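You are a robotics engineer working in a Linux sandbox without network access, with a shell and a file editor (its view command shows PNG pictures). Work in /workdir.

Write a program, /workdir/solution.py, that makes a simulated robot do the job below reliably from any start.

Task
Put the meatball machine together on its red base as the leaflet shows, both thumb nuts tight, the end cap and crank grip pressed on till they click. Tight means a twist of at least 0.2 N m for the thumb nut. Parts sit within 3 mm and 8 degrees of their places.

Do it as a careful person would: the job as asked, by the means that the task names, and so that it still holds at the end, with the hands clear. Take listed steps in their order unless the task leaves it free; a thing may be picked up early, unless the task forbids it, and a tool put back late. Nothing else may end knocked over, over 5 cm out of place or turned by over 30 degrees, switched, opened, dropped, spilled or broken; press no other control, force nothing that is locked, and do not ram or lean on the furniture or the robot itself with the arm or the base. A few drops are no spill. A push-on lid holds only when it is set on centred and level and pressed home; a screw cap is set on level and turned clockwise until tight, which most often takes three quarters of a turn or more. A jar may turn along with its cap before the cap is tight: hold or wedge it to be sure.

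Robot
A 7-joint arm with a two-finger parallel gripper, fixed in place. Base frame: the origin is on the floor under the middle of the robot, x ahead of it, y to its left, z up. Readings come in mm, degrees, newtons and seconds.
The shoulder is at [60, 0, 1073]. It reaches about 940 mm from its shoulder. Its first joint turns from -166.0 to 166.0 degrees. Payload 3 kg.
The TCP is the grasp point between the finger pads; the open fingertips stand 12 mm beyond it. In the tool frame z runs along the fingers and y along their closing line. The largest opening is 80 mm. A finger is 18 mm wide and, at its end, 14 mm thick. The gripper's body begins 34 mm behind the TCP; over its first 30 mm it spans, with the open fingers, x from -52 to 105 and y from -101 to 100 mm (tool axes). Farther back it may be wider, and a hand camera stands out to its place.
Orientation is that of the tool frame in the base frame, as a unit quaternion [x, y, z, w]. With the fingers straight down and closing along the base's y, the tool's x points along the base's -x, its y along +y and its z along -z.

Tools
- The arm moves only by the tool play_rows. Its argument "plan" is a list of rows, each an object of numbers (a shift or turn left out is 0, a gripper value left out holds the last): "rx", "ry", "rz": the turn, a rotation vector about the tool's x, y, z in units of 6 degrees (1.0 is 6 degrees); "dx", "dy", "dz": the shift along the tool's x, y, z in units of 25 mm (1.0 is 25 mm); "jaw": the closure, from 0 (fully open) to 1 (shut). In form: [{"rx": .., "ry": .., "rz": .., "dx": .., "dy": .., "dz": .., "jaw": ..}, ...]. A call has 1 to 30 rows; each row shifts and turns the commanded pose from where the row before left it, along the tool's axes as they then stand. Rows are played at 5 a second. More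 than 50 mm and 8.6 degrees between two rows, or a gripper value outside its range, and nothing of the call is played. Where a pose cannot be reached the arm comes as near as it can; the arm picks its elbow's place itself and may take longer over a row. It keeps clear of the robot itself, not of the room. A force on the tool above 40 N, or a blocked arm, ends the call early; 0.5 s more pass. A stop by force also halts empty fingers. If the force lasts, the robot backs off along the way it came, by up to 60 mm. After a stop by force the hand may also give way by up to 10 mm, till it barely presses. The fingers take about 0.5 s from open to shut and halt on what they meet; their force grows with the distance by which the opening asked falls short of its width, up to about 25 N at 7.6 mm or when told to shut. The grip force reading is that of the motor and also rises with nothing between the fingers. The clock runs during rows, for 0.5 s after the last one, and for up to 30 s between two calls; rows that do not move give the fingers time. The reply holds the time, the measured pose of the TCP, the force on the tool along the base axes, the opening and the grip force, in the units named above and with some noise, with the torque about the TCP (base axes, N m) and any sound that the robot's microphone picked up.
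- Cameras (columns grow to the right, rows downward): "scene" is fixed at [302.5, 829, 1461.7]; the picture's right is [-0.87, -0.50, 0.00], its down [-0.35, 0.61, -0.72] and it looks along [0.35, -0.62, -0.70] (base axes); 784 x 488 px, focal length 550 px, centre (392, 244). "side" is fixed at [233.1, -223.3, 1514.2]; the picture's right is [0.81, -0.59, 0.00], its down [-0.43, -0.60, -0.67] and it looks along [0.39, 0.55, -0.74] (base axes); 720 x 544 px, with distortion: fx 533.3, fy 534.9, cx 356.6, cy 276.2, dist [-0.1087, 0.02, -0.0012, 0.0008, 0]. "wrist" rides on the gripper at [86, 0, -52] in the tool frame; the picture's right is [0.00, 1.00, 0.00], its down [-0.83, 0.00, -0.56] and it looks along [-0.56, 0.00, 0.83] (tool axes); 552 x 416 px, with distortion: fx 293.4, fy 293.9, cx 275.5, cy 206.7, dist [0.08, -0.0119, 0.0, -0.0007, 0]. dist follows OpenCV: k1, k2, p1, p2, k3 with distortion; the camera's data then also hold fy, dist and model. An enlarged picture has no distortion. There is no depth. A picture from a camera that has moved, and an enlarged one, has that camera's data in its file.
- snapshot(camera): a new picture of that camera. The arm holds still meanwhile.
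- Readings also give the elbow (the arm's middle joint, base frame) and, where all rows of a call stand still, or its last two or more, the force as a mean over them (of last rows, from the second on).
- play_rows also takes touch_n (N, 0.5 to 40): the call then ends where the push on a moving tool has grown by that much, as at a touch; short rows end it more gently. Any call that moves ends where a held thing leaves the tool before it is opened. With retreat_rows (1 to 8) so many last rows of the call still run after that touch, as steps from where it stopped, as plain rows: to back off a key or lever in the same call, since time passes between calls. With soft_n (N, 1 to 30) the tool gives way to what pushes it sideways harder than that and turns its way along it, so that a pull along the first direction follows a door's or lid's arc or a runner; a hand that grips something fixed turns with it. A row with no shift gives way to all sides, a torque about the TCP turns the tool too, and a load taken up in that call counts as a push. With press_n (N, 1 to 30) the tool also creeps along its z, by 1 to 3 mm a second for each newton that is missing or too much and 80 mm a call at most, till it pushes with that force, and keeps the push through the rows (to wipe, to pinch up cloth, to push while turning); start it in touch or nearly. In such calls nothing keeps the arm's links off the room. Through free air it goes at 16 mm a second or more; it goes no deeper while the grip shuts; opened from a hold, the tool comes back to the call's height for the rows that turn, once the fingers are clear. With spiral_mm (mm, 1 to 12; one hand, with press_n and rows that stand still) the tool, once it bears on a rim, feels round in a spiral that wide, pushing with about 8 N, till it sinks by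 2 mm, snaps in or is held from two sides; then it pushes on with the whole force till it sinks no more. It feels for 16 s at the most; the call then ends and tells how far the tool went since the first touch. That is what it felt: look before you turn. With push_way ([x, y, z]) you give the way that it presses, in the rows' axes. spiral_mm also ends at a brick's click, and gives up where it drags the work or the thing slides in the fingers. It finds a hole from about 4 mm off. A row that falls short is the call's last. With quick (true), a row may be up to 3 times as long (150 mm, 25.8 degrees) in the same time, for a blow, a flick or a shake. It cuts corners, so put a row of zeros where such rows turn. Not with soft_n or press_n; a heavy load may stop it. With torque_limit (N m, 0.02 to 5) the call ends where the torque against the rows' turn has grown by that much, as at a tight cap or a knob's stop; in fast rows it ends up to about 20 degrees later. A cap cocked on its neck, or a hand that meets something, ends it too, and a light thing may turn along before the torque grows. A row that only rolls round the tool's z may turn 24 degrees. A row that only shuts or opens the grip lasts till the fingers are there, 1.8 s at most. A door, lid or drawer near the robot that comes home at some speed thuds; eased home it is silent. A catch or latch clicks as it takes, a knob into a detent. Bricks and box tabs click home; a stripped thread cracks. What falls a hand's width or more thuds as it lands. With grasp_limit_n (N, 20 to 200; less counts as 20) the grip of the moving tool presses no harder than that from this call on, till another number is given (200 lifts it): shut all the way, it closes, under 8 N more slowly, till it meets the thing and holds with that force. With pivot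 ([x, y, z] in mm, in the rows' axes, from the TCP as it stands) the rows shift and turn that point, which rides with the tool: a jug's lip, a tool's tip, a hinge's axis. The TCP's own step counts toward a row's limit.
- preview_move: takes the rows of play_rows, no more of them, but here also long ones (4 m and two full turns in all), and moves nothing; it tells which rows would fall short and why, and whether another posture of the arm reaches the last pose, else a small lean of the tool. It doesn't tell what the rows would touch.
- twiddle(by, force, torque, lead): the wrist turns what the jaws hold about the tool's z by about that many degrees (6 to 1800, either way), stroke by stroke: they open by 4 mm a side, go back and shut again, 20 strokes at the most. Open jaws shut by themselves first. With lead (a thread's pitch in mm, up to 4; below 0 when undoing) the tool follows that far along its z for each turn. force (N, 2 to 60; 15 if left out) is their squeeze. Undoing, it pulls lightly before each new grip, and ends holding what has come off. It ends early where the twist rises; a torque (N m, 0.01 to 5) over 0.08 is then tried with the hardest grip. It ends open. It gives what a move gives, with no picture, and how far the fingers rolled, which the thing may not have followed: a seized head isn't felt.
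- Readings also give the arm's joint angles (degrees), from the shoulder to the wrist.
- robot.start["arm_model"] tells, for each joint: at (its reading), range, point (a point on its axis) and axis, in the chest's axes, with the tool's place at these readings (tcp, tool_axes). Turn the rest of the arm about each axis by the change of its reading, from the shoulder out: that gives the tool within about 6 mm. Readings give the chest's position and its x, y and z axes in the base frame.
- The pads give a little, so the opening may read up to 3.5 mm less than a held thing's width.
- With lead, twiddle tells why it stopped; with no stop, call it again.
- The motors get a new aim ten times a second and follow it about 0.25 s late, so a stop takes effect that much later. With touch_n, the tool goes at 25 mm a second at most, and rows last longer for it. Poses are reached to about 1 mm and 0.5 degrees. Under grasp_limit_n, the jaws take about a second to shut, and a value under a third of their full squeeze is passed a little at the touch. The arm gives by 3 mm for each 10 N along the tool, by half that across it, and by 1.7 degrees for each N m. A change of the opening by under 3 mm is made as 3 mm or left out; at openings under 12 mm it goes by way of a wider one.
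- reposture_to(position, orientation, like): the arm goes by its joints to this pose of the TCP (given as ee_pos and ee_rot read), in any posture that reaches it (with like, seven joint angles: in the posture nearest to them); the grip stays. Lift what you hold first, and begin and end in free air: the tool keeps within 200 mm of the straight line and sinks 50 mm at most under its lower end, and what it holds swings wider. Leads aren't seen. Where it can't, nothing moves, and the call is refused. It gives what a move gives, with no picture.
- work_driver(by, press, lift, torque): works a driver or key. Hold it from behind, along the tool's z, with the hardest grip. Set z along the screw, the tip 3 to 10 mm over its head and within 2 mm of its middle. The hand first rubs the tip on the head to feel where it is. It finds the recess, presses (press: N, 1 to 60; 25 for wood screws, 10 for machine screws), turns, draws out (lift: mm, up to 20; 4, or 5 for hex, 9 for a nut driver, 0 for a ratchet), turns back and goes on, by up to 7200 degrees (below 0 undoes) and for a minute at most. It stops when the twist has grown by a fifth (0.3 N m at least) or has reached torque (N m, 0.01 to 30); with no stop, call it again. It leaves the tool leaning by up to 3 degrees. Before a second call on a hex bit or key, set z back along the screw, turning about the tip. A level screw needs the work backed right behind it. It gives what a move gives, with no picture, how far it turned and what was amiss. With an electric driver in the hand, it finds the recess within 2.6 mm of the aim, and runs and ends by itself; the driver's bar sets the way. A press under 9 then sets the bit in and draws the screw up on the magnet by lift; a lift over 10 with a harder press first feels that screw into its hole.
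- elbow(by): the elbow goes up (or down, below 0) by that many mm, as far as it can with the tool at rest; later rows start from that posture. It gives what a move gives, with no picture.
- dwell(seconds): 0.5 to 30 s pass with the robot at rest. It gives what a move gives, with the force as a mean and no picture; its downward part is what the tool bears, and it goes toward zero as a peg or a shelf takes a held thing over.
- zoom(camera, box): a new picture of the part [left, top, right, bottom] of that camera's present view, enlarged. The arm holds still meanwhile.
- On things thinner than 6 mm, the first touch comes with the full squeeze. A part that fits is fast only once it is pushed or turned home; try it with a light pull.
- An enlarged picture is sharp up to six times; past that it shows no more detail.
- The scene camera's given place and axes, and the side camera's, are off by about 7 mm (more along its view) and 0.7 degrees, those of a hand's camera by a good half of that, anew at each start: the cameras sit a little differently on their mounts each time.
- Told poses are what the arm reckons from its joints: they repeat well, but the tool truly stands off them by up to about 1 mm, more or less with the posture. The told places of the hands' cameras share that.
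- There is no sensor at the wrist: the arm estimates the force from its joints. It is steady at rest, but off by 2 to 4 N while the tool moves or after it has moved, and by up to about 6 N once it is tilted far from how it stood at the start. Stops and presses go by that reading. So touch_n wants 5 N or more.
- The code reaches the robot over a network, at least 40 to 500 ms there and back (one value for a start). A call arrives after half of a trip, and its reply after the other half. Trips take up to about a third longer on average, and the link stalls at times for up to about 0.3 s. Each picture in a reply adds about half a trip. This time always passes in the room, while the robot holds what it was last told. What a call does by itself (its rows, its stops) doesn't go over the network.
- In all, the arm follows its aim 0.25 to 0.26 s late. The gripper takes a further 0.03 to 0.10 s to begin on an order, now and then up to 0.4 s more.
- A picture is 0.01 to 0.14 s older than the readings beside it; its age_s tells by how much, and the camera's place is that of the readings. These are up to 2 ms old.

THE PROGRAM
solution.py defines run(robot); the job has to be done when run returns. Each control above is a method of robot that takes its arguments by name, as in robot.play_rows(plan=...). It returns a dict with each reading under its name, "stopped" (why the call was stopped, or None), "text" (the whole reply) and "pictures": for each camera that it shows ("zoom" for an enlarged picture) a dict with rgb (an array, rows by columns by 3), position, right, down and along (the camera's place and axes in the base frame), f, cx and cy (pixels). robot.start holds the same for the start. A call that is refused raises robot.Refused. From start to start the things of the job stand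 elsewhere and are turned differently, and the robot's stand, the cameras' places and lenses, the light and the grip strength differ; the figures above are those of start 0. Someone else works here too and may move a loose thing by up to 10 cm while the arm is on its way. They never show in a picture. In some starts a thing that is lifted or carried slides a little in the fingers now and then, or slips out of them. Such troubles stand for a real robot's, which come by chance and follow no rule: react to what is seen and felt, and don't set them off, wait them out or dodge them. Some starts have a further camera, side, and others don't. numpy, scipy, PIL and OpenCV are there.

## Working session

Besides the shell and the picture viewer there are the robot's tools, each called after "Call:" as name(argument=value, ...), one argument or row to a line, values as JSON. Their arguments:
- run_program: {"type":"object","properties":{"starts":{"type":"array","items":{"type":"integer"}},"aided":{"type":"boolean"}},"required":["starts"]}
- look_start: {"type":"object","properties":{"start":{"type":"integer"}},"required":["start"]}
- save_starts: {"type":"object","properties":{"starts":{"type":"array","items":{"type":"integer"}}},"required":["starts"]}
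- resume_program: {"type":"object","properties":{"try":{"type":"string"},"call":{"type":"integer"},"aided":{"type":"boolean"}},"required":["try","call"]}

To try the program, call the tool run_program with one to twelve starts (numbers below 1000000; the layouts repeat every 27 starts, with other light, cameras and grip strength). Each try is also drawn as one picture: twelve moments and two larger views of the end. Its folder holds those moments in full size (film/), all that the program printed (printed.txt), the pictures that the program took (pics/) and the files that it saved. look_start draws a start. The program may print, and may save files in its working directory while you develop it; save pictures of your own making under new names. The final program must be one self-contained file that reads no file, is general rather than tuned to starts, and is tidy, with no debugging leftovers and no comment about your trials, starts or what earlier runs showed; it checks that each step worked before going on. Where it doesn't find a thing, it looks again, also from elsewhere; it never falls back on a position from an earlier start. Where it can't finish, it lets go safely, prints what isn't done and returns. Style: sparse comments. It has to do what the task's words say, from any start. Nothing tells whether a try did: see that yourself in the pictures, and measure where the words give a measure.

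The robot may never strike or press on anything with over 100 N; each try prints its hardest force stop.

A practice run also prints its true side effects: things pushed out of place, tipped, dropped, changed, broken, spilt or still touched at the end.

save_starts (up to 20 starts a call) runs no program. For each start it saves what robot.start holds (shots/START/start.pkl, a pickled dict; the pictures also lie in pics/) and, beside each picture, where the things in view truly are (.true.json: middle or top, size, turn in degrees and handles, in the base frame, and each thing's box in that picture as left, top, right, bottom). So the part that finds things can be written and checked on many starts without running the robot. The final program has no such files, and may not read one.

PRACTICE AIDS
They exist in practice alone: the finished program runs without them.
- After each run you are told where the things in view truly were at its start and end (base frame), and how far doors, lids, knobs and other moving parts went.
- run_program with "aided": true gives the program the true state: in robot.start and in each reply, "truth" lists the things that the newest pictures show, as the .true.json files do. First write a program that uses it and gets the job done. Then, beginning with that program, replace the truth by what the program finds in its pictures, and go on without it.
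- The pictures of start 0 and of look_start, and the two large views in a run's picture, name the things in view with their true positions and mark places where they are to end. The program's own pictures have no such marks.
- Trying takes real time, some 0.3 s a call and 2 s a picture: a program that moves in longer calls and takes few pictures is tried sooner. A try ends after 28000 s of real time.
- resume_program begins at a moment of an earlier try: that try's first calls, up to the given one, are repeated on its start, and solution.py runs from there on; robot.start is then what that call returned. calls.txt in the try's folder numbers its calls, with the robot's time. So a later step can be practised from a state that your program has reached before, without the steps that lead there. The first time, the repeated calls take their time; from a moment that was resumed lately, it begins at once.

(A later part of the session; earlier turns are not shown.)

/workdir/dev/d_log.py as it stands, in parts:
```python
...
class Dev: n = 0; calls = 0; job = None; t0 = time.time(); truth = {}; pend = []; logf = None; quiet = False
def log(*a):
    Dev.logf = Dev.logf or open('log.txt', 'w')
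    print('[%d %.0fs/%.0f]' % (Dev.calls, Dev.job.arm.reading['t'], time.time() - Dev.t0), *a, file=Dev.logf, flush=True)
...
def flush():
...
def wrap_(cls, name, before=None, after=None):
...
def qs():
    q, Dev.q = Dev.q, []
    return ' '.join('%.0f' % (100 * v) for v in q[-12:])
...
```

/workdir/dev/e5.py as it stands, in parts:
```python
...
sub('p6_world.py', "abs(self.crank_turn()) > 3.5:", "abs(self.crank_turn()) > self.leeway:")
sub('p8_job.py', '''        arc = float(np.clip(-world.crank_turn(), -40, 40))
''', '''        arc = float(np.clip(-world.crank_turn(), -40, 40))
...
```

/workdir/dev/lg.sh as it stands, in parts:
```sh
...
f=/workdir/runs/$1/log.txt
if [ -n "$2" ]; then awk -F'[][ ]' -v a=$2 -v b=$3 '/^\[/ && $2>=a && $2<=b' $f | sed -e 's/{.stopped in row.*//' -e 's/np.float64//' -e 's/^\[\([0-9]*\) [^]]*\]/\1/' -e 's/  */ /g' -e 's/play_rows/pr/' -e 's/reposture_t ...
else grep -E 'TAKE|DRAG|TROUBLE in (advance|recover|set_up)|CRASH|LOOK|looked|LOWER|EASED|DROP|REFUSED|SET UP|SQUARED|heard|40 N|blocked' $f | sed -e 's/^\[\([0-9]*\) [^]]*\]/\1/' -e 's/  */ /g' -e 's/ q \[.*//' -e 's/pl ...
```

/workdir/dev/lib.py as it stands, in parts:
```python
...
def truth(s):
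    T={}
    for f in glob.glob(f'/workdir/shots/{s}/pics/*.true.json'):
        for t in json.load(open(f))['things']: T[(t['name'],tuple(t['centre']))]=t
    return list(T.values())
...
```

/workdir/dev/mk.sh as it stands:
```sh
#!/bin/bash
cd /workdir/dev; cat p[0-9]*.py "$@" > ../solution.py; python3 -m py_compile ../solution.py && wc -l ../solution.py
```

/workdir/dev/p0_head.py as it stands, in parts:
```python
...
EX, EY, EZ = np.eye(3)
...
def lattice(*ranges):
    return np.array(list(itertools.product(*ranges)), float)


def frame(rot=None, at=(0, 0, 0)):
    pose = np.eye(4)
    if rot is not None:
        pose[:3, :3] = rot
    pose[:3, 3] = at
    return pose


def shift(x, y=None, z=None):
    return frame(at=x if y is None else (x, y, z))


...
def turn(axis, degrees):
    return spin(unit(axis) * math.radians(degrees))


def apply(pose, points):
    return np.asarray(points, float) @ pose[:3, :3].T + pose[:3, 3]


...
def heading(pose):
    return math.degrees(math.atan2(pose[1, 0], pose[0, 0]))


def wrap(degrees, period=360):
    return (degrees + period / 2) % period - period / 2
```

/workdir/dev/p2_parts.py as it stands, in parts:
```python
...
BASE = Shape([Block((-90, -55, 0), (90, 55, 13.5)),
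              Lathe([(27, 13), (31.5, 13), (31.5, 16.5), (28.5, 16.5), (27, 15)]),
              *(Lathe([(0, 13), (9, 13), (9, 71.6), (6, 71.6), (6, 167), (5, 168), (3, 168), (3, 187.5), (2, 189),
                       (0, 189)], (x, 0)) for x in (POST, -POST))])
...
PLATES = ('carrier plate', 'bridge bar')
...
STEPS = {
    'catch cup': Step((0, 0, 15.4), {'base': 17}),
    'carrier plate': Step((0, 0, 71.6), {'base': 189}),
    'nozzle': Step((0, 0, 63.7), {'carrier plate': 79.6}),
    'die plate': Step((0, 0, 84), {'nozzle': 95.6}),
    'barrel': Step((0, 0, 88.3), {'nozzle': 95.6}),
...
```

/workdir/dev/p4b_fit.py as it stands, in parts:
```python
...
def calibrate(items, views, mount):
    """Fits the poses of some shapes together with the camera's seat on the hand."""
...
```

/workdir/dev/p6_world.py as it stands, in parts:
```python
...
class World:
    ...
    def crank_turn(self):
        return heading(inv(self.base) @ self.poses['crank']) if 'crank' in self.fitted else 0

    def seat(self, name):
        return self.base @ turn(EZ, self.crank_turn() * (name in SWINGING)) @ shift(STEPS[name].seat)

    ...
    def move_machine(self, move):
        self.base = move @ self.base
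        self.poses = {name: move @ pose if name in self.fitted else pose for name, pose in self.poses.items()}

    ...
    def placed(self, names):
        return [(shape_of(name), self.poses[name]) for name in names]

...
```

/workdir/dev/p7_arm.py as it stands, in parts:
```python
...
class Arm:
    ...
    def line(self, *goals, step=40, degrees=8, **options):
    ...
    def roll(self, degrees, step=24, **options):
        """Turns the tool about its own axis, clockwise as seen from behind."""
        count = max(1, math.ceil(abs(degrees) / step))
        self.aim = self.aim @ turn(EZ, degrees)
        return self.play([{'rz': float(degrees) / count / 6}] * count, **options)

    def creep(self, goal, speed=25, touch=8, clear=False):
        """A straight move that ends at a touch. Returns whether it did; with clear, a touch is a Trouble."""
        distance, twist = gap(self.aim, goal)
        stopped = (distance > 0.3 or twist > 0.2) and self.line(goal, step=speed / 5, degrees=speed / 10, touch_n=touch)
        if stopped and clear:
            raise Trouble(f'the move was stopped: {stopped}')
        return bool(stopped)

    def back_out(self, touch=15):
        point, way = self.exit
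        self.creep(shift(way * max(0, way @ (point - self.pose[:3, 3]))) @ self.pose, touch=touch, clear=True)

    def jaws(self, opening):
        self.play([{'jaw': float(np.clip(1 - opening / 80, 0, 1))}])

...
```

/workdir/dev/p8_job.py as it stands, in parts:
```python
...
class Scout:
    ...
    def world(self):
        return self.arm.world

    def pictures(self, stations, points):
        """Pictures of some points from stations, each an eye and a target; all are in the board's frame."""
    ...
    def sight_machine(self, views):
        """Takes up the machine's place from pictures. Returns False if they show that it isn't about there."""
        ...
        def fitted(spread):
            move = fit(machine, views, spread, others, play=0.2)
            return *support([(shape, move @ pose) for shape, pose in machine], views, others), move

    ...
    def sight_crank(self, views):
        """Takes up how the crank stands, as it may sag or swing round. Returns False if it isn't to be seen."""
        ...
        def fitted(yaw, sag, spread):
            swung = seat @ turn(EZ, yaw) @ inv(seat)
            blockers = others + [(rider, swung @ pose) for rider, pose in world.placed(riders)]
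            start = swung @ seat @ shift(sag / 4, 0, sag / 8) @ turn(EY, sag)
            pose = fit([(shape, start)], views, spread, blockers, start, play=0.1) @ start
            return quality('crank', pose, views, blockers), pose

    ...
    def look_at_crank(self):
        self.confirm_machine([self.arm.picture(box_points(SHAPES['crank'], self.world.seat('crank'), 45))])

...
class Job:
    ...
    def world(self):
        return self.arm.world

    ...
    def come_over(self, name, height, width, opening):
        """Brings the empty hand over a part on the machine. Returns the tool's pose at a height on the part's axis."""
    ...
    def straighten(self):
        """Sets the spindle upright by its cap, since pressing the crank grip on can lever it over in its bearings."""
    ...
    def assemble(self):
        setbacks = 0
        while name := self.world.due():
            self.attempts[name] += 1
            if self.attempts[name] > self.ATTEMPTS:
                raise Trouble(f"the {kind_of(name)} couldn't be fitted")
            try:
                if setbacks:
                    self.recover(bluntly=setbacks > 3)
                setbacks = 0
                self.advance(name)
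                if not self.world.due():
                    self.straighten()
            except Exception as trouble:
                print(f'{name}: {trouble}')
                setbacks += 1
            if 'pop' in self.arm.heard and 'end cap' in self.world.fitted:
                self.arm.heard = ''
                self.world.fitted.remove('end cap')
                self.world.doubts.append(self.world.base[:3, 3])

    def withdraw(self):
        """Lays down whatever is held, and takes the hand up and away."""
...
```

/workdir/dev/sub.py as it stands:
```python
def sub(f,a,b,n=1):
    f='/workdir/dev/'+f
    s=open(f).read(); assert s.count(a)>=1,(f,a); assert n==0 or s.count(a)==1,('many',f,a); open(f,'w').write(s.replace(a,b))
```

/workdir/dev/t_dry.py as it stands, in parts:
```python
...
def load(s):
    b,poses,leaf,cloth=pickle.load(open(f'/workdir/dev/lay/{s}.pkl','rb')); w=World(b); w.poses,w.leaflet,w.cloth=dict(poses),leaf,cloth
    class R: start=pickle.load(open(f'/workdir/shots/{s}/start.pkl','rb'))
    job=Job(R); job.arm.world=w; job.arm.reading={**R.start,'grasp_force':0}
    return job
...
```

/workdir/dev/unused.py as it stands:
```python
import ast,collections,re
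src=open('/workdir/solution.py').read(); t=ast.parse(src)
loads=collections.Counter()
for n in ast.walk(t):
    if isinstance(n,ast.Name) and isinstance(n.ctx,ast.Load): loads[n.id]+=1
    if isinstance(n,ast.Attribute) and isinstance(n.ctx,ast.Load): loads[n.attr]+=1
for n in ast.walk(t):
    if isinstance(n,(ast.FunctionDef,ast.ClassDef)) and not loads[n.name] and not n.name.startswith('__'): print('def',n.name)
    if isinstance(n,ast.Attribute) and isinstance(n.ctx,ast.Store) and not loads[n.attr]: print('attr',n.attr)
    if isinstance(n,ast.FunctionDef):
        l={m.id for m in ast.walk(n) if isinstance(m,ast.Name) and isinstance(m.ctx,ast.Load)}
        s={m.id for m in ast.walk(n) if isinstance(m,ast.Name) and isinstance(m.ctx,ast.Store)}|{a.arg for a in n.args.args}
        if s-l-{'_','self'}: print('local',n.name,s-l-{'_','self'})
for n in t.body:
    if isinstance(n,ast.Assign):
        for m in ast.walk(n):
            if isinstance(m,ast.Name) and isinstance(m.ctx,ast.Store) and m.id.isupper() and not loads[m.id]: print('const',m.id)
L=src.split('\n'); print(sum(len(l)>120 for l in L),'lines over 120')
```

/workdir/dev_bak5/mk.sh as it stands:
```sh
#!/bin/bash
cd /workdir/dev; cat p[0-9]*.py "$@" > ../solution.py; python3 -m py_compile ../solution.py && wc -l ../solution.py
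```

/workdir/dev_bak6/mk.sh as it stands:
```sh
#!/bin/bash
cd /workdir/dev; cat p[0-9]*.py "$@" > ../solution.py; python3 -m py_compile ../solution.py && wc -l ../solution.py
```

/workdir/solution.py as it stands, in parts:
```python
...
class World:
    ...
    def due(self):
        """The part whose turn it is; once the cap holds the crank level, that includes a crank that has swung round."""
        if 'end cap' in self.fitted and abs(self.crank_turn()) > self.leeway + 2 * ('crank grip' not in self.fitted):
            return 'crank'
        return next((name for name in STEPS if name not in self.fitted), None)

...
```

```bash
cd /workdir/runs/058_start107; grep -v "picture v" log.txt | sed 's/reposture_to was refused: it found no way there; nothing moved//; s/np.float64//' | cut -c1-200 | head -120
```

```text
[0 129s/9] HOLD [[ 0.3  0.1 -0.9 38.3]
 [-0.3  1.   0.  -0. ]
 [ 0.9  0.2  0.3 -5.5]
 [ 0.   0.   0.   1. ]] q [ 94.6 -15.5 -44.9 150.3 118.4 -18.1  65.8]
[1 129s/12]   hold q 24 77 moved [ 5.7 -2.1  1.2] rot [ 1.1  0.7 -1.2] (225.6 -247.4 241.5 | -3.8 -37.6 yaw 103) 
[2 129s/13]   hold q 77 81 moved [ 0.  -0.1 -0. ] rot [ 0.2 -0.1  0.1] (225.5 -247.4 241.5 | -4.0 -37.7 yaw 104) 
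[2 129s/13] HOLD [[ 0.3  0.1 -0.9 43.9]
 [-0.3  1.   0.  -2.4]
 [ 0.9  0.3  0.4 -4.5]
 [ 0.   0.   0.   1. ]]
[2 129s/13] RECOVER (False,) {}
[3 134s/15]     dwell 0 {'seconds': 0.5} (223.2 -282.3 214.7 | 3.5 31.2 yaw 83) F [-0.5  1.  -1.1] Tz 0.13 w 21.3  
[4 137s/19]     play_rows 13 {'touch_n': 25} (224.1 -282.4 274.0 | 3.5 31.1 yaw 83) F [1.1 0.6 0.1] Tz -0.25 w 21.3  
[5 137s/19]   hold q 77 81 moved [-0.2 -0.1 -0.2] rot [0.1 0.1 0. ] (226.1 -247.5 300.8 | -4.1 -37.6 yaw 104) 
[5 137s/20]   TRAVEL [100. -25. -48. 143. 128. -31.  51.] -> [  42.   35.   -3.  103.  -13.   68. -165.] (245.3 -130.5 83.2 | 11.2 -26.0 yaw 73)
[5 137s/20]    repose [  43.   23.   -3.  101.  -13.   82. -168.] ()
[5 137s/20]    repose [ 71.  -1. -26. 122.  58.  25. -58.] (5,)
[5 137s/22]     REFUSED 
[5 137s/22]    repose [ 85. -13. -37. 133.  93.  -3.  -3.] (4,)
[5 137s/22]     REFUSED 
[5 137s/22]    repose [ 92. -19. -43. 138. 111. -17.  24.] (3,)
[6 140s/24]     reposture_to 0 {} (238.1 -187.9 333.8 | 2.8 48.2 yaw 139) F [0.3 1.1 0.1] Tz -0.12 w 21.3  {'dq': (0.4), 'q': array([ 92., -19., -42., 138., 111., -17.,  24.])}
[6 140s/24]    repose [ 85. -13. -37. 133.  93.  -3.  -3.] (3,)
[6 140s/24]     REFUSED 
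[6 140s/24]    repose [ 89. -16. -40. 135. 102. -10.  10.] (2,)
[7 141s/26]     reposture_to 0 {} (232.6 -148.5 363.0 | -0.1 53.9 yaw 163) F [-0.5  1.9  0.1] Tz -0.2 w 21.3  {'dq': (4.0), 'q': array([ 87., -16., -38., 136.,  98., -10.,  14.])}
[7 141s/26]    repose [ 85. -13. -37. 133.  93.  -3.  -3.] (2,)
[8 143s/28]     reposture_to 0 {} (219.9 -114.9 385.4 | -4.6 56.8 yaw -178) F [ 1.6  1.9 -1.1] Tz -0.01 w 21.3  {'dq': (3.7), 'q': array([ 82., -12., -34., 133.,  92.,  -2.,  -2.])}
[8 143s/28]    repose [ 71.  -1. -26. 122.  58.  25. -58.] (4,)
[8 143s/28]     REFUSED 
[8 143s/28]    repose [ 76.  -6. -30. 127.  75.  12. -30.] (3,)
[9 145s/31]     reposture_to 0 {} (179.9 -66.7 403.5 | -14.3 53.2 yaw -143) F [ 1.2  1.7 -2. ] Tz 0.1 w 21.3  {'dq': (5.8), 'q': array([ 82.,  -7., -35., 128.,  75.,  11., -30.])}
[9 145s/31]    repose [ 71.  -1. -26. 122.  58.  25. -58.] (3,)
[10 146s/33]     reposture_to 0 {} (139.7 -42.8 388.9 | -21.5 40.7 yaw -86) F [ 0.3  1.8 -0.6] Tz 0.27 w 21.3  {'dq': (8.9), 'q': array([ 80.,  -1., -34., 122.,  58.,  25., -58.])}
[10 146s/33]    repose [  43.   23.   -3.  101.  -13.   82. -168.] (5,)
[11 150s/38]     reposture_to 0 {} (244.9 -130.8 213.1 | 11.1 -26.0 yaw 73) F [-0.3 -0.2 -1. ] Tz 0.23 w 21.3  {'dq': (0.8), 'q': array([  42.,   23.,   -2.,  101.,  -13.,   82., -167.])}
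[11 150s/38]    repose [  42.   35.   -3.  103.  -13.   68. -165.] ()
[12 152s/40]     reposture_to 0 {} (245.0 -130.0 83.3 | 11.3 -26.0 yaw 74) F [-0.3 -0.1 -0.6] Tz 0.3 w 21.3  {'dq': (0.9), 'q': array([  43.,   35.,   -4.,  103.,  -13.,   68., -165.])}
[12 152s/40]   brought, open 31 (245.0 -130.0 83.3 | 11.3 -26.0 yaw 74) q [  43.   35.   -4.  103.  -13.   68. -165.]
[13 152s/42]   hold q 76 77 moved [0.2 0.1 0.8] rot [ 0.5 -1.2  0.7] (253.8 -89.2 68.9 | -10.8 -78.6 yaw -101) 
[14 155s/45]     play_rows 11 {'touch_n': 8} (245.9 -130.5 31.8 | 11.8 -24.8 yaw 75) F [ 0.3 -0.4 -0.8] Tz 0.31 w 21.3  
[15 156s/48]     play_rows 5 {'touch_n': 8} (245.9 -130.2 21.8 | 11.8 -24.8 yaw 75) F [-0.7  0.4 -0.1] Tz 0.42 w 21.3  
[16 157s/50]     play_rows 1 {} (246.3 -130.1 22.6 | 11.9 -24.7 yaw 75) F [ 2.2 -0.9  2.3] Tz 0.28 w 30.9  
[17 160s/54]     play_rows 13 {'touch_n': 8} (245.9 -130.0 83.9 | 11.8 -24.8 yaw 75) F [0.9 1.4 0.3] Tz 0.07 w 31.2  
[18 160s/55]   resting 80 60 38 58 38 80 80 (254.7 -88.8 4.8 | -10.7 -78.4 yaw -101) 
[18 160s/55] SECOND PART
[18 160s/56]   TAKE crank grip aside cost 4.2 w 22.4 open 36 tau 80 (254.7 -88.8 4.8 | -10.7 -78.4 yaw -101) q [  35.   20.   -0.  130.   -0.   24. -179.]
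[19 163s/58]     play_rows 1 {} (245.9 -130.0 83.8 | 11.8 -24.8 yaw 75) F [ 1.   1.3 -0.1] Tz 0.06 w 36.4  
[19 163s/58]   TRAVEL [  43.   34.   -4.  104.  -13.   66. -166.] -> [  35.   20.   -0.  130.   -0.   24. -179.] (246.3 -133.2 100.0 | 1.0 5.3 yaw 79)
[19 163s/58]    repose [  35.   13.   -0.  130.   -0.   32. -179.] ()
[20 165s/60]     reposture_to 0 {} (246.3 -133.5 160.1 | 1.0 5.2 yaw 79) F [1.1 0.3 0.7] Tz 0.09 w 36.4  {'dq': (2.1), 'q': array([  33.,   13.,    2.,  130.,   -1.,   32., -178.])}
[20 165s/60]    repose [  35.   20.   -0.  130.   -0.   24. -179.] ()
[21 166s/60]     reposture_to 0 {} (246.4 -132.9 100.6 | 1.1 5.2 yaw 79) F [-0.1  0.  -0.1] Tz 0.16 w 36.4  {'dq': (2.5), 'q': array([  33.,   20.,    2.,  130.,   -2.,   25., -177.])}
[22 166s/61]   resting 80 57 52 80 80 73 80 (253.8 -88.0 9.0 | -10.6 -78.5 yaw -101) 
[23 169s/64]     play_rows 11 {'touch_n': 8} (246.4 -127.3 47.3 | 1.1 5.2 yaw 79) F [-0.4  0.1  0.1] Tz 0.23 w 36.4  
[24 169s/65]   resting 79 74 (253.8 -87.8 9.2 | -10.6 -78.5 yaw -101) 
[25 170s/65]     play_rows 1 {'touch_n': 8} (246.4 -126.5 44.1 | 1.1 5.2 yaw 79) F [ 0.1  0.6 -0.7] Tz 0.18 w 36.4  
[26 172s/67]     play_rows 9 {'touch_n': 8} (246.7 -124.6 19.7 | 1.1 5.2 yaw 79) F [-1.2  1.4 -0.2] Tz 0.19 w 36.4  
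[27 173s/69]     play_rows 1 {} (246.9 -124.6 19.6 | 1.0 5.2 yaw 80) F [-1.6  0.6 -0.1] Tz 0.15 w 21.1  
[28 176s/72]     play_rows 10 {'touch_n': 15} (246.7 -125.2 70.2 | 0.9 5.1 yaw 80) F [-1.1  1.1 -0.8] Tz -0.11 w 21.1  
[28 176s/72]   grasped w 21.1 force 41.0
[29 176s/73]   hold q 54 76 moved [ 1.1 -1.9 -0.2] rot [1.3 0.1 3.2] (252.7 -87.6 59.8 | -13.3 -75.9 yaw -123) 
[29 176s/73]   TRAVEL [  33.   26.    2.  127.   -3.   22. -177.] -> [ 92. -19. -42. 138. 111. -17.  24.] (237.0 -187.6 336.4 | 2.7 48.4 yaw 139)
[29 176s/73]    repose [ 92. -19. -42. 138. 111. -17.  24.] ()
[29 176s/74]     REFUSED 
[29 176s/74]    repose [ 62.   3. -20. 133.  54.   2. -77.] (5,)
[30 180s/78]     reposture_to 0 {} (242.2 -79.7 299.2 | 0.4 42.8 yaw -62) F [ 0.3  1.3 -0.1] Tz -0.22 w 21.1  {'dq': (6.4), 'q': array([ 56.,   3., -13., 133.,  53.,   2., -76.])}
[30 180s/78]    repose [ 92. -19. -42. 138. 111. -17.  24.] (5,)
[30 180s/79]     REFUSED 
[30 180s/79]    repose [ 74.  -8. -28. 135.  82.  -7. -26.] (4,)
[30 180s/79]     REFUSED 
[30 180s/79]    repose [ 65.  -2. -21. 134.  67.  -3. -51.] (3,)
[31 181s/81]     reposture_to 0 {} (248.8 -96.6 338.4 | 2.3 49.1 yaw -116) F [ 0.1  1.4 -0.7] Tz -0.12 w 21.1  {'dq': (8.6), 'q': array([ 56.,  -2., -12., 134.,  70.,  -2., -53.])}
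[31 181s/81]    repose [ 74.  -8. -28. 135.  82.  -7. -26.] (3,)
[32 183s/83]     reposture_to 0 {} (252.5 -122.4 357.8 | 3.7 52.2 yaw -161) F [0.8 3.7 0.1] Tz -0.17 w 21.1  {'dq': (3.8), 'q': array([ 70.,  -8., -24., 136.,  81.,  -7., -25.])}
[32 183s/83]    repose [ 92. -19. -42. 138. 111. -17.  24.] (4,)
[32 183s/83]     REFUSED 
[32 183s/83]    repose [ 81. -13. -33. 137.  96. -12.  -1.] (3,)
[33 184s/85]     reposture_to 0 {} (250.7 -153.1 357.9 | 4.5 52.2 yaw 171) F [ 1.1  1.2 -0.4] Tz 0.08 w 21.1  {'dq': (1.8), 'q': array([ 83., -14., -35., 137.,  96., -12.,  -1.])}
[33 184s/85]    repose [ 92. -19. -42. 138. 111. -17.  24.] (3,)
[33 184s/85]     REFUSED 
[33 184s/85]    repose [ 87. -16. -38. 137. 104. -15.  12.] (2,)
[34 186s/87]     reposture_to 0 {} (244.9 -170.0 348.9 | 3.9 50.5 yaw 157) F [2.3 1.  0.1] Tz 0.08 w 21.1  {'dq': (2.7), 'q': array([ 88., -16., -39., 137., 106., -15.,   9.])}
[34 186s/87]    repose [ 92. -19. -42. 138. 111. -17.  24.] (2,)
[35 187s/88]     reposture_to 0 {} (237.8 -187.4 336.6 | 2.7 48.4 yaw 139) F [ 1.5  1.1 -0.5] Tz -0.03 w 21.1  {'dq': (2.1), 'q': array([ 94., -20., -44., 138., 109., -18.,  25.])}
[35 187s/88] RECOVER (True,) {}
[36 188s/90]     dwell 0 {'seconds': 0.5} (237.1 -187.6 336.6 | 2.6 48.3 yaw 139) F [ 2.   1.3 -1.1] Tz -0.01 w 21.1  
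[37 188s/91]   hold q 79 82 moved [ 0.4 -1.  -0.5] rot [ 0.5  0.3 -0.4] (212.6 -158.4 347.9 | 35.3 -42.2 yaw 79) 
[38 191s/95]     play_rows 11 {'touch_n': 8} (195.0 -160.0 337.3 | 2.7 48.3 yaw 139) F [ 0.9  2.2 -0.6] Tz -0.05 w 21.1  
[39 198s/104]     play_rows 30 {'touch_n': 8} (193.6 -160.0 186.0 | 2.5 48.6 yaw 139) F [ 2.   2.1 -0.5] Tz 0.05 w 21.1  
[40 204s/114]     play_rows 30 {'touch_n': 8} (191.7 -160.3 36.6 | 2.5 48.6 yaw 139) F [1.  0.4 0.1] Tz 0.11 w 21.1  
[41 206s/118]     play_rows 8 {'touch_n': 8} (193.3 -160.9 25.1 | 2.6 48.5 yaw 139) F [ 0.3 -1.6  1.1] Tz 0.06 w 21.1 stopped in row 4: TOUCH 
[42 207s/122]     play_rows 1 {} (194.9 -159.9 27.4 | 2.9 48.5 yaw 139) F [ 6.2 -2.   6.5] Tz -0.04 w 29.9  
[43 214s/128]     play_rows 30 {'touch_n': 8} (193.2 -160.1 175.0 | 2.6 48.5 yaw 139) F [ 1.1  1.6 -1.4] Tz -0.09 w 30.9  
[44 220s/133]     play_rows 30 {'touch_n': 8} (193.9 -160.4 324.6 | 2.6 48.5 yaw 139) F [ 0.5  1.6 -0.9] Tz -0.18 w 30.9  
[45 221s/134]     play_rows 3 {'touch_n': 8} (194.4 -159.7 339.2 | 2.6 48.5 yaw 139) F [ 0.5  1.5 -0.7] Tz -0.06 w 30.9  
[45 221s/134] LOOK NEAR [ 168.9 -131.6   36.6] missing []
[45 221s/134]   TRAVEL [  6. -17.  45. 144.  84.   2.  69.] -> [ 52.   6.   0. 109.   0.  73.  65.] (83.9 -133.2 323.2 | 0.5 -8.4 yaw -149)
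[45 221s/134]    repose [ 52.   6.   0. 109.   0.  73.  65.] ()
[46 224s/136]     reposture_to 0 {} (84.1 -133.5 323.0 | 0.3 -8.5 yaw -149) F [-1.5  1.9 -0.5] Tz 0.18 w 30.9  {'dq': (3.7), 'q': array([ 48.,   6.,   4., 109.,   0.,  73.,  65.])}
[50 224s/139]   TRAVEL [ 48.   6.   4. 109.   0.  73.  65.] -> [ 31. -23.  -4. 147.  32.  55.  24.] (219.3 -261.8 315.1 | -23.6 13.5 yaw -147)
[50 224s/139]    repose [ 31. -23.  -4. 147.  32.  55.  24.] ()
[51 227s/140]     reposture_to 0 {} (219.7 -262.6 315.3 | -23.7 13.7 yaw -147) F [-1.   1.  -0.9] Tz 0.1 w 30.9  {'dq': (0.7), 'q': array([ 30., -24.,  -3., 147.,  32.,  55.,  23.])}
[55 227s/142]   TRAVEL [ 30. -24.  -3. 147.  32.  55.  23.] -> [  7.   9.   2. 118.  48.  77.  56.] (343.6 -183.4 280.2 | -45.9 14.5 yaw 153)
[55 227s/142]    repose [  7.   9.   2. 118.  48.  77.  56.] ()
[56 230s/144]     reposture_to 0 {} (343.5 -183.7 279.7 | -46.3 14.4 yaw 153) F [ 0.7  2.  -3. ] Tz 0.21 w 30.9  {'dq': (0.5), 'q': array([  7.,   9.,   2., 118.,  48.,  78.,  56.])}
[60 230s/146]   TRAVEL [  7.   9.   2. 118.  48.  78.  56.] -> [30. 23.  2. 90. 19. 88. 50.] (219.5 -84.2 293.6 | -23.7 -14.8 yaw -158)
[60 230s/146]    repose [30. 23.  2. 90. 19. 88. 50.] ()
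[61 233s/148]     reposture_to 0 {} (219.9 -84.7 293.4 | -23.8 -14.7 yaw -158) F [ 0.7  0.8 -2. ] Tz 0.19 w 30.9  {'dq': (0.2), 'q': array([31., 23.,  2., 90., 19., 88., 49.])}
[65 233s/150]   sight True 0.41/4113 0.52/4158 moved [-2.9 -3.1  0.6] total [-2.9 -3.1  0.6] -0.7
[65 233s/164]   looked [] missing []
[65 233s/164] RECOVER (False,) {}
[66 249s/174]     dwell 0 {'seconds': 0.5} (224.1 -79.0 293.0 | -23.6 -15.0 yaw -157) F [ 0.4  1.  -1.8] Tz 0.17 w 30.9  
[66 249s/174] RECOVER (True,) {}
[67 250s/175]     dwell 0 {'seconds': 0.5} (224.1 -79.0 293.0 | -23.6 -15.0 yaw -157) F [ 0.7  1.1 -1.9] Tz 0.18 w 30.9  
[67 250s/175]   TRAVEL [30. 23.  2. 90. 19. 88. 49.] -> [ 30.  22.   2.  78.  19. 101.  53.] (224.5 -79.3 392.9 | -23.6 -15.0 yaw -157)
[67 250s/175]    repose [ 30.  22.   2.  78.  19. 101.  53.] ()
[68 252s/176]     reposture_to 0 {} (224.5 -79.3 393.1 | -23.6 -15.0 yaw -157) F [ 0.4  0.8 -2.2] Tz -0.07 w 30.9  {'dq': (0.4), 'q': array([ 30.,  22.,   2.,  78.,  19., 101.,  54.])}
```

Call:
save_starts(
  starts=[101],
)

```text
shots/101: start.pkl, pics/000_scene.true.json, pics/000_wrist.true.json, pics/000_side.true.json
```

```bash
cd /workdir/dev; cat > d_yaw.py <<'EOF'
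def tr():
    b = Dev.truth.get('machine base', [{}])[0]
    B = shift(*b['centre'][:2], 750) @ turn(EZ, b['yaw']) if b else None
    log('TRUE', b.get('centre'), b.get('yaw'), [(k, apply(inv(B), t['centre']).round(1).tolist(), t['yaw']) for k in ('end cap', 'crank', 'crank grip') for t in Dev.truth.get(k, [])])
def run(robot):
    now = robot.start
    S = pickle.load(open('/workdir/shots/101/start.pkl', 'rb'))
    Dev.keys = set(now) | set(S) | {'stopped', 'text', 'pictures', 'truth'}
    robot.start = Dev.start = S
    job = Dev.job = Job(robot); job.arm.reading = {**S, **now}; job.arm.aim = job.arm.pose
    b, poses, leaf, cloth = pickle.load(open('/workdir/dev/lay/20.pkl', 'rb'))
    w = job.arm.world = World(b); w.leaflet, w.cloth = leaf, cloth
    for n in STEPS: w.poses[n] = w.seat(n)
    w.fitted = list(STEPS)
    try:
        pts = np.r_[lattice((-100, 100), (-65, 65), (0, 20)), lattice((-70, 70), [0], [240])]
        views = job.scout.pictures([(eye, (0, 0, 80)) for eye in ((-220, -120, 330), (0, -300, 260), (220, -120, 330), (0, -90, 450))], pts)
        job.scout.sight_machine(views)
        items = [(BASE, w.base)] + w.placed(PLATES)
        move = calibrate(items, views, job.arm.mount)[0] @ inv(w.base); w.move_machine(move); w.board = w.base
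        log('CAL', w.base[:3, 3], heading(w.base), job.arm.mount.fix[:3, 3]); tr()
        wrap_(Scout, 'lean', after=lambda s, r: (log('  LEAN', r, qs(), 'base', s.world.base[:3, 3]), tr()))
        wrap_(Scout, 'look_at_crank', after=lambda s, r: (log('  CRANK TURN %.1f' % s.world.crank_turn(), 'base %.1f' % heading(s.world.base)), tr()))
        job.scout.sight_crank(views); log('  CRANK TURN %.1f' % w.crank_turn())
        for push in (0, -5, 4, -2.5):
            if push:
                log('==== PUSH', push)
                real = World.crank_turn
                job.come_over('crank grip', 60, 23, 37)
                a = job.arm
                a.roll(wrap(heading(inv(a.aim) @ w.base), 180))
                tool = frame(a.aim[:3, :3], apply(w.seat('crank grip'), (0, 0, 36)))
                a.creep(tool, clear=True)
                a.jaws(28)
                a.line(shift(w.base[:3, 1] * (push * 1.134 + math.copysign(2.6, push))) @ tool, step=2)
                a.jaws(37); a.back_out(); job.scout.look_at_crank()
            w.leeway = 1
            w.fitted.remove('crank grip'); job.arm.heard = 'click'; job.attempts.clear()
            job.assemble()
            log('FITTED', len(w.fitted)); tr()
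        job.withdraw()
    except Exception:
        log(traceback.format_exc()); print(traceback.format_exc()[-600:])
    flush()
EOF
./mk.sh d_log.py d_yaw.py
```

```text
2661 ../solution.py
```

Call:
resume_program(
  try="052_start101",
  call=694,
  aided=true,
)

```text
start 101: the program ran to its end; ended at 2314 s after 666 calls; force stops 1, the hardest at 40 N; side effects: none; picture: runs/060_start101/film.png
truly, at the start (base frame, mm): catch cup middle [112.0, 687.0, 767.0], turned 41.0 degrees; carrier plate middle [288.0, 444.0, 766.0], turned -45.0 degrees; nozzle middle [99.0, 580.0, 768.0], turned -45.0 degrees; die plate middle [-23.0, 618.0, 756.0], turned 80.0 degrees; barrel middle [146.0, 512.0, 776.0], turned 125.0 degrees; feed spindle middle [147.0, 456.0, 758.0], turned 115.0 degrees; hopper middle [247.0, 749.0, 765.0], turned -23.0 degrees; bridge bar middle [242.0, 397.0, 766.0], turned -45.0 degrees; bearing bush middle [584.0, 331.0, 762.0], turned 64.0 degrees; crank middle [420.0, 245.0, 767.0], turned -141.0 degrees; thumb nut middle [506.0, 253.0, 757.0], turned -4.0 degrees; thumb nut middle [401.0, 339.0, 757.0], turned 47.0 degrees; end cap middle [453.0, 182.0, 758.0], turned -103.0 degrees; crank grip middle [434.0, 602.0, 761.0], turned 33.0 degrees
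truly, at the end (base frame, mm): catch cup middle [434.0, 622.0, 783.0], turned -114.0 degrees; carrier plate middle [438.0, 626.0, 826.0], turned -80.0 degrees; nozzle middle [438.0, 626.0, 830.0], turned -171.0 degrees; die plate middle [440.0, 628.0, 843.0], turned 100.0 degrees; barrel middle [443.0, 630.0, 864.0], turned -36.0 degrees; feed spindle middle [445.0, 633.0, 903.0], turned -170.0 degrees; hopper middle [446.0, 633.0, 897.0], turned 145.0 degrees; bridge bar middle [447.0, 634.0, 921.0], turned -81.0 degrees; bearing bush middle [447.0, 635.0, 931.0], turned -172.0 degrees; crank middle [395.0, 352.0, 767.0], turned 111.0 degrees; thumb nut middle [436.0, 700.0, 928.0], turned 88.0 degrees; thumb nut middle [459.0, 570.0, 936.0], turned -35.0 degrees; end cap middle [483.0, 698.0, 749.0], turned -49.0 degrees; crank grip middle [385.0, 423.0, 771.0], turned -151.0 degrees; machine base middle [439.0, 627.0, 844.0], turned -80.0 degrees; machine leaflet middle [563.0, 765.0, 873.0], turned -55.0 degrees
crank grip: the machine isn't as it was left
crank grip: the machine wasn't found again
thumb nut 2: the fingers didn't get the thumb nut
thumb nut 2: the fingers didn't get the thumb nut
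thumb nut 2: the fingers didn't get the thumb nut
thumb nut 2: the move was stopped: stopped in row 14: the force on the tool changed by as much as was asked; the commanded pose now lies on the row's line, as far along as the tool got
thumb nut 2: the fingers didn't get the thumb nut
thumb nut 2: the fingers didn't get the thumb nut
thumb nut 2: the fingers didn't get the thumb nut
thumb nut 2: the fingers didn't get the thumb nut
thumb nut 2: the move was stopped: stopped in row 14: the force on the tool changed by as much as was asked; the commanded pose now lies on the row's line, as far along as the tool got
thumb nut 2: the fingers didn't get the thumb nut
thumb nut 2: the machine isn't as it was left
thumb nut 2: the fingers didn't get the thumb nut
thumb nut 1: the fingers didn't get the thumb nut
thumb nut 1: the thumb nut isn't seen in its place
thumb nut 1: the fingers didn't get the thumb nut
thumb nut 1: the fingers didn't get the thumb nut
thumb nut 1: the thumb nut isn't seen in its place
thumb nut 1: the fingers didn't get the thumb nut
thumb nut 2: the fingers didn't get the thumb nut
thumb nut 2: the fingers didn't get the thumb nut
thumb nut 2: the fingers didn't get the thumb nut
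thumb nut 2: the fingers didn't get the thumb nut
thumb nut 2: the machine isn't as it was left
Traceback (most recent call last):
  File "solution.py", line 2656, in run
    job.assemble()
    ~~~~~~~~~~~~^^
  File "solution.py", line 2445, in assemble
    raise Trouble(f"the {kind_of(name)} couldn't be fitted")
<run_path>.Trouble: the thumb nut couldn't be fitted
```

```bash
cd /workdir/runs/; cd $(ls -d 0[56]*_start101 | tail -1); grep "TRUE\|CRANK\|PUSH\|LEAN\|FITTED\|CAL\|TROUBLE\|Error\|ADVANCE" log.txt | cut -c1-220
```

```text
[20 1183s/2538] CAL [368.9 521.3 751.7] -43.634115549007156 [-2.9  1.1  4.2]
[20 1183s/2538] TRUE [371.0, 513.0, 844.0] -19.0 [('end cap', [-24.3, 95.3, 8.0], 38.0), ('crank', [74.2, -144.7, 17.0], 111.0), ('crank grip', [41.9, -81.8, 21.0], -151.0)]
[20 1183s/2543]   CRANK TURN 0.0
[20 1183s/2543] ADVANCE crank grip grip force 0.1
[23 1196s/2554]   TROUBLE in inspect the machine isn't as it was left
[23 1196s/2554]   TROUBLE in advance the machine isn't as it was left
[26 1200s/2558] ADVANCE crank grip grip force 0.0
[78 1240s/2623]   TROUBLE in look_near the machine wasn't found again
[78 1240s/2623]   TROUBLE in advance the machine wasn't found again
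[79 1249s/2629] ADVANCE crank grip grip force 0.0
[83 1254s/2634] ADVANCE crank grip grip force 0.1
[110 1309s/2727] ADVANCE end cap grip force 0.1
[115 1330s/2759] ADVANCE end cap grip force 0.1
[160 1423s/2925] ADVANCE thumb nut 2 grip force 0.0
[225 1554s/3204] ADVANCE thumb nut 2 grip force 0.1
[272 1638s/3740]   TROUBLE in advance the fingers didn't get the thumb nut
[275 1643s/3786] ADVANCE thumb nut 2 grip force 0.1
[284 1663s/3850]   TROUBLE in advance the fingers didn't get the thumb nut
[287 1668s/3892] ADVANCE thumb nut 2 grip force 0.1
[296 1689s/3960]   TROUBLE in advance the fingers didn't get the thumb nut
[299 1694s/4000] ADVANCE thumb nut 2 grip force 0.1
[306 1710s/4020]   TROUBLE in advance the move was stopped: stopped in row 14: the force on the tool changed by as much as was asked; the commanded pose now lies on the row's line, as far along as the tool got
[308 1713s/4034] ADVANCE thumb nut 2 grip force 0.0
[315 1726s/4089]   TROUBLE in advance the fingers didn't get the thumb nut
[318 1730s/4132] ADVANCE thumb nut 2 grip force 0.0
[326 1750s/4190]   TROUBLE in advance the fingers didn't get the thumb nut
[329 1755s/4233] ADVANCE thumb nut 2 grip force 0.1
[337 1775s/4301]   TROUBLE in advance the fingers didn't get the thumb nut
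[340 1780s/4343] ADVANCE thumb nut 2 grip force 0.0
[350 1802s/4417]   TROUBLE in advance the fingers didn't get the thumb nut
[353 1807s/4464] ADVANCE thumb nut 2 grip force 0.0
[361 1824s/4485]   TROUBLE in advance the move was stopped: stopped in row 14: the force on the tool changed by as much as was asked; the commanded pose now lies on the row's line, as far along as the tool got
[363 1827s/4491] ADVANCE thumb nut 2 grip force 0.1
[370 1839s/4539]   TROUBLE in advance the fingers didn't get the thumb nut
[373 1843s/4543] ADVANCE thumb nut 2 grip force 0.0
[378 1854s/4552]   TROUBLE in inspect the machine isn't as it was left
[378 1854s/4552]   TROUBLE in advance the machine isn't as it was left
[379 1856s/4553] ADVANCE thumb nut 2 grip force 0.0
[437 1924s/4700]   TROUBLE in advance the fingers didn't get the thumb nut
[440 1930s/4750] ADVANCE thumb nut 1 grip force 0.0
[450 1950s/4812]   TROUBLE in advance the fingers didn't get the thumb nut
[453 1955s/4856] ADVANCE thumb nut 1 grip force 0.0
[458 1965s/4867]   TROUBLE in inspect the thumb nut isn't seen in its place
[458 1965s/4867]   TROUBLE in advance the thumb nut isn't seen in its place
[459 1967s/4868] ADVANCE thumb nut 1 grip force 0.0
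[517 2047s/5041]   TROUBLE in advance the fingers didn't get the thumb nut
[520 2052s/5086] ADVANCE thumb nut 1 grip force 0.0
[529 2072s/5147]   TROUBLE in advance the fingers didn't get the thumb nut
[532 2076s/5182] ADVANCE thumb nut 1 grip force 0.1
[537 2087s/5192]   TROUBLE in inspect the thumb nut isn't seen in its place
[537 2087s/5192]   TROUBLE in advance the thumb nut isn't seen in its place
[538 2089s/5194] ADVANCE thumb nut 1 grip force 0.0
[565 2126s/5293]   TROUBLE in advance the fingers didn't get the thumb nut
[568 2131s/5337] ADVANCE thumb nut 1 grip force 0.1
[592 2164s/5493] ADVANCE thumb nut 2 grip force 0.1
[621 2229s/5659]   TROUBLE in advance the fingers didn't get the thumb nut
[624 2234s/5703] ADVANCE thumb nut 2 grip force 0.1
[633 2255s/5782]   TROUBLE in advance the fingers didn't get the thumb nut
[636 2260s/5815] ADVANCE thumb nut 2 grip force 0.1
[646 2278s/5886]   TROUBLE in advance the fingers didn't get the thumb nut
[649 2283s/5926] ADVANCE thumb nut 2 grip force 0.1
[658 2298s/5976]   TROUBLE in advance the fingers didn't get the thumb nut
[661 2303s/5997] ADVANCE thumb nut 2 grip force 0.0
[666 2314s/6009]   TROUBLE in inspect the machine isn't as it was left
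[666 2314s/6009]   TROUBLE in advance the machine isn't as it was left
```

```bash
cd /workdir/dev; python3 - <<'EOF'
from sub import sub
sub('p8_job.py', '''                if not self.world.due():
                    self.straighten()
''', '''                if len(self.world.fitted) == len(STEPS):
                    self.straighten()
''')
EOF
./mk.sh; python3 unused.py; cp ../solution.py final_v6.txt; diff final_v5.txt final_v6.txt; awk 'length>120' ../solution.py | wc -l; grep -n "open(\|pickle\|Dev\." ../solution.py
```

```text
2484 ../solution.py
0 lines over 120
1029c1029
<         self.leeway = 2  # degrees by which the crank may stand off
---
>         self.leeway = 1  # degrees by which the crank may stand off
1040c1040
<         if 'end cap' in self.fitted and abs(self.crank_turn()) > self.leeway:
---
>         if 'end cap' in self.fitted and abs(self.crank_turn()) > self.leeway + 2 * ('crank grip' not in self.fitted):
1102a1103,1106
>     def beside_board(self, points):
>         p = apply(inv(self.board), points)[..., :2]
>         return np.any((p < BOARD.lo[:2]) | (p > BOARD.hi[:2]), -1)
> 
1105,1106c1109
<         p = apply(inv(self.board), points)
<         return p[..., 2] + 10 * np.any((p[..., :2] < BOARD.lo[:2]) | (p[..., :2] > BOARD.hi[:2]), -1)
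---
>         return apply(inv(self.board), points)[..., 2] + 10 * self.beside_board(points)
1587,1588c1590,1591
<     def repose(self, q, splits=3):
<         """Moves the joints straight to a posture, in halves where the tool would swing wide or dip."""
---
>     def repose(self, q, splits=6):
>         """Moves the joints straight to a posture; in halves where the tool would swing wide or dip, or if refused."""
2112a2116,2129
>     def feel_down(self):
>         """The last resort: takes the held part to over a free spot in straight lines, and lowers it till it touches."""
>         arm, world, name = self.arm, self.world, self.arm.held[0]
>         arm.creep(shift(max(0, world.top() + 60 - arm.carried[2, 3]) * EZ) @ arm.pose, clear=True)
>         ways = (np.array(self.planner.free_spots(name, ())) - arm.carried[:3, 3]) * (1, 1, 0)
>         arm.creep(shift(min(ways, key=np.linalg.norm)) @ arm.pose, clear=True)
>         arm.aim, arm.exit = arm.pose, (arm.pose[:3, 3], EZ)
>         if not world.beside_board(arm.carried[:3, 3]):
>             arm.creep(shift(-world.height(arm.pose[:3, 3]) * EZ) @ arm.pose)
>         if world.height(apply(arm.carried, shape_of(name).skin())).min() > 25:
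>             raise Trouble(f'the {kind_of(name)} is still in the hand')
>         world.doubts.append(arm.carried[:3, 3])
>         self.let_go(arm.width + 10)
> 
2284c2301
<         """Takes the crank's pin between the open fingers, and leads it round toward the right post."""
---
>         """Leads the crank's pin round toward the right post between the open fingers; shutting them centres it."""
2303c2320
<             turns = np.linspace(0, arc + math.copysign(2, arc), 8)
---
>             turns = np.linspace(0, np.clip(-world.crank_turn(), -45, 45), 8)
2305c2322,2323
<             arm.line(*(frame(tool[:3, :3], point) for point in points), step=3, touch_n=8)
---
>             if not arm.line(*(frame(tool[:3, :3], point) for point in points), step=3, touch_n=8):
>                 arm.jaws(0)
2408c2426
<     def recover(self):
---
>     def recover(self, bluntly):
2420c2438
<             self.set_aside()
---
>             (self.feel_down if bluntly else self.set_aside)()
2423c2441
<         troubled = False
---
>         setbacks = 0
2429,2431c2447,2449
<                 if troubled:
<                     self.recover()
<                 troubled = False
---
>                 if setbacks:
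>                     self.recover(bluntly=setbacks > 3)
>                 setbacks = 0
2433c2451
<                 if not self.world.due():
---
>                 if len(self.world.fitted) == len(STEPS):
2437c2455
<                 troubled = True
---
>                 setbacks += 1
2444c2462
<         """Lets go of whatever is held, and takes the hand up and away."""
---
>         """Lays down whatever is held, and takes the hand up and away."""
2446,2451c2464,2466
<         with contextlib.suppress(Trouble):
<             self.recover()
<         with contextlib.suppress(Trouble):
<             if arm.held:
<                 arm.creep(shift(-self.world.height(arm.pose[:3, 3]) * EZ) @ arm.pose)
<                 self.let_go(arm.width + 10)
---
>         for bluntly in (False, True):
>             with contextlib.suppress(Trouble):
>                 self.recover(bluntly)
0
```

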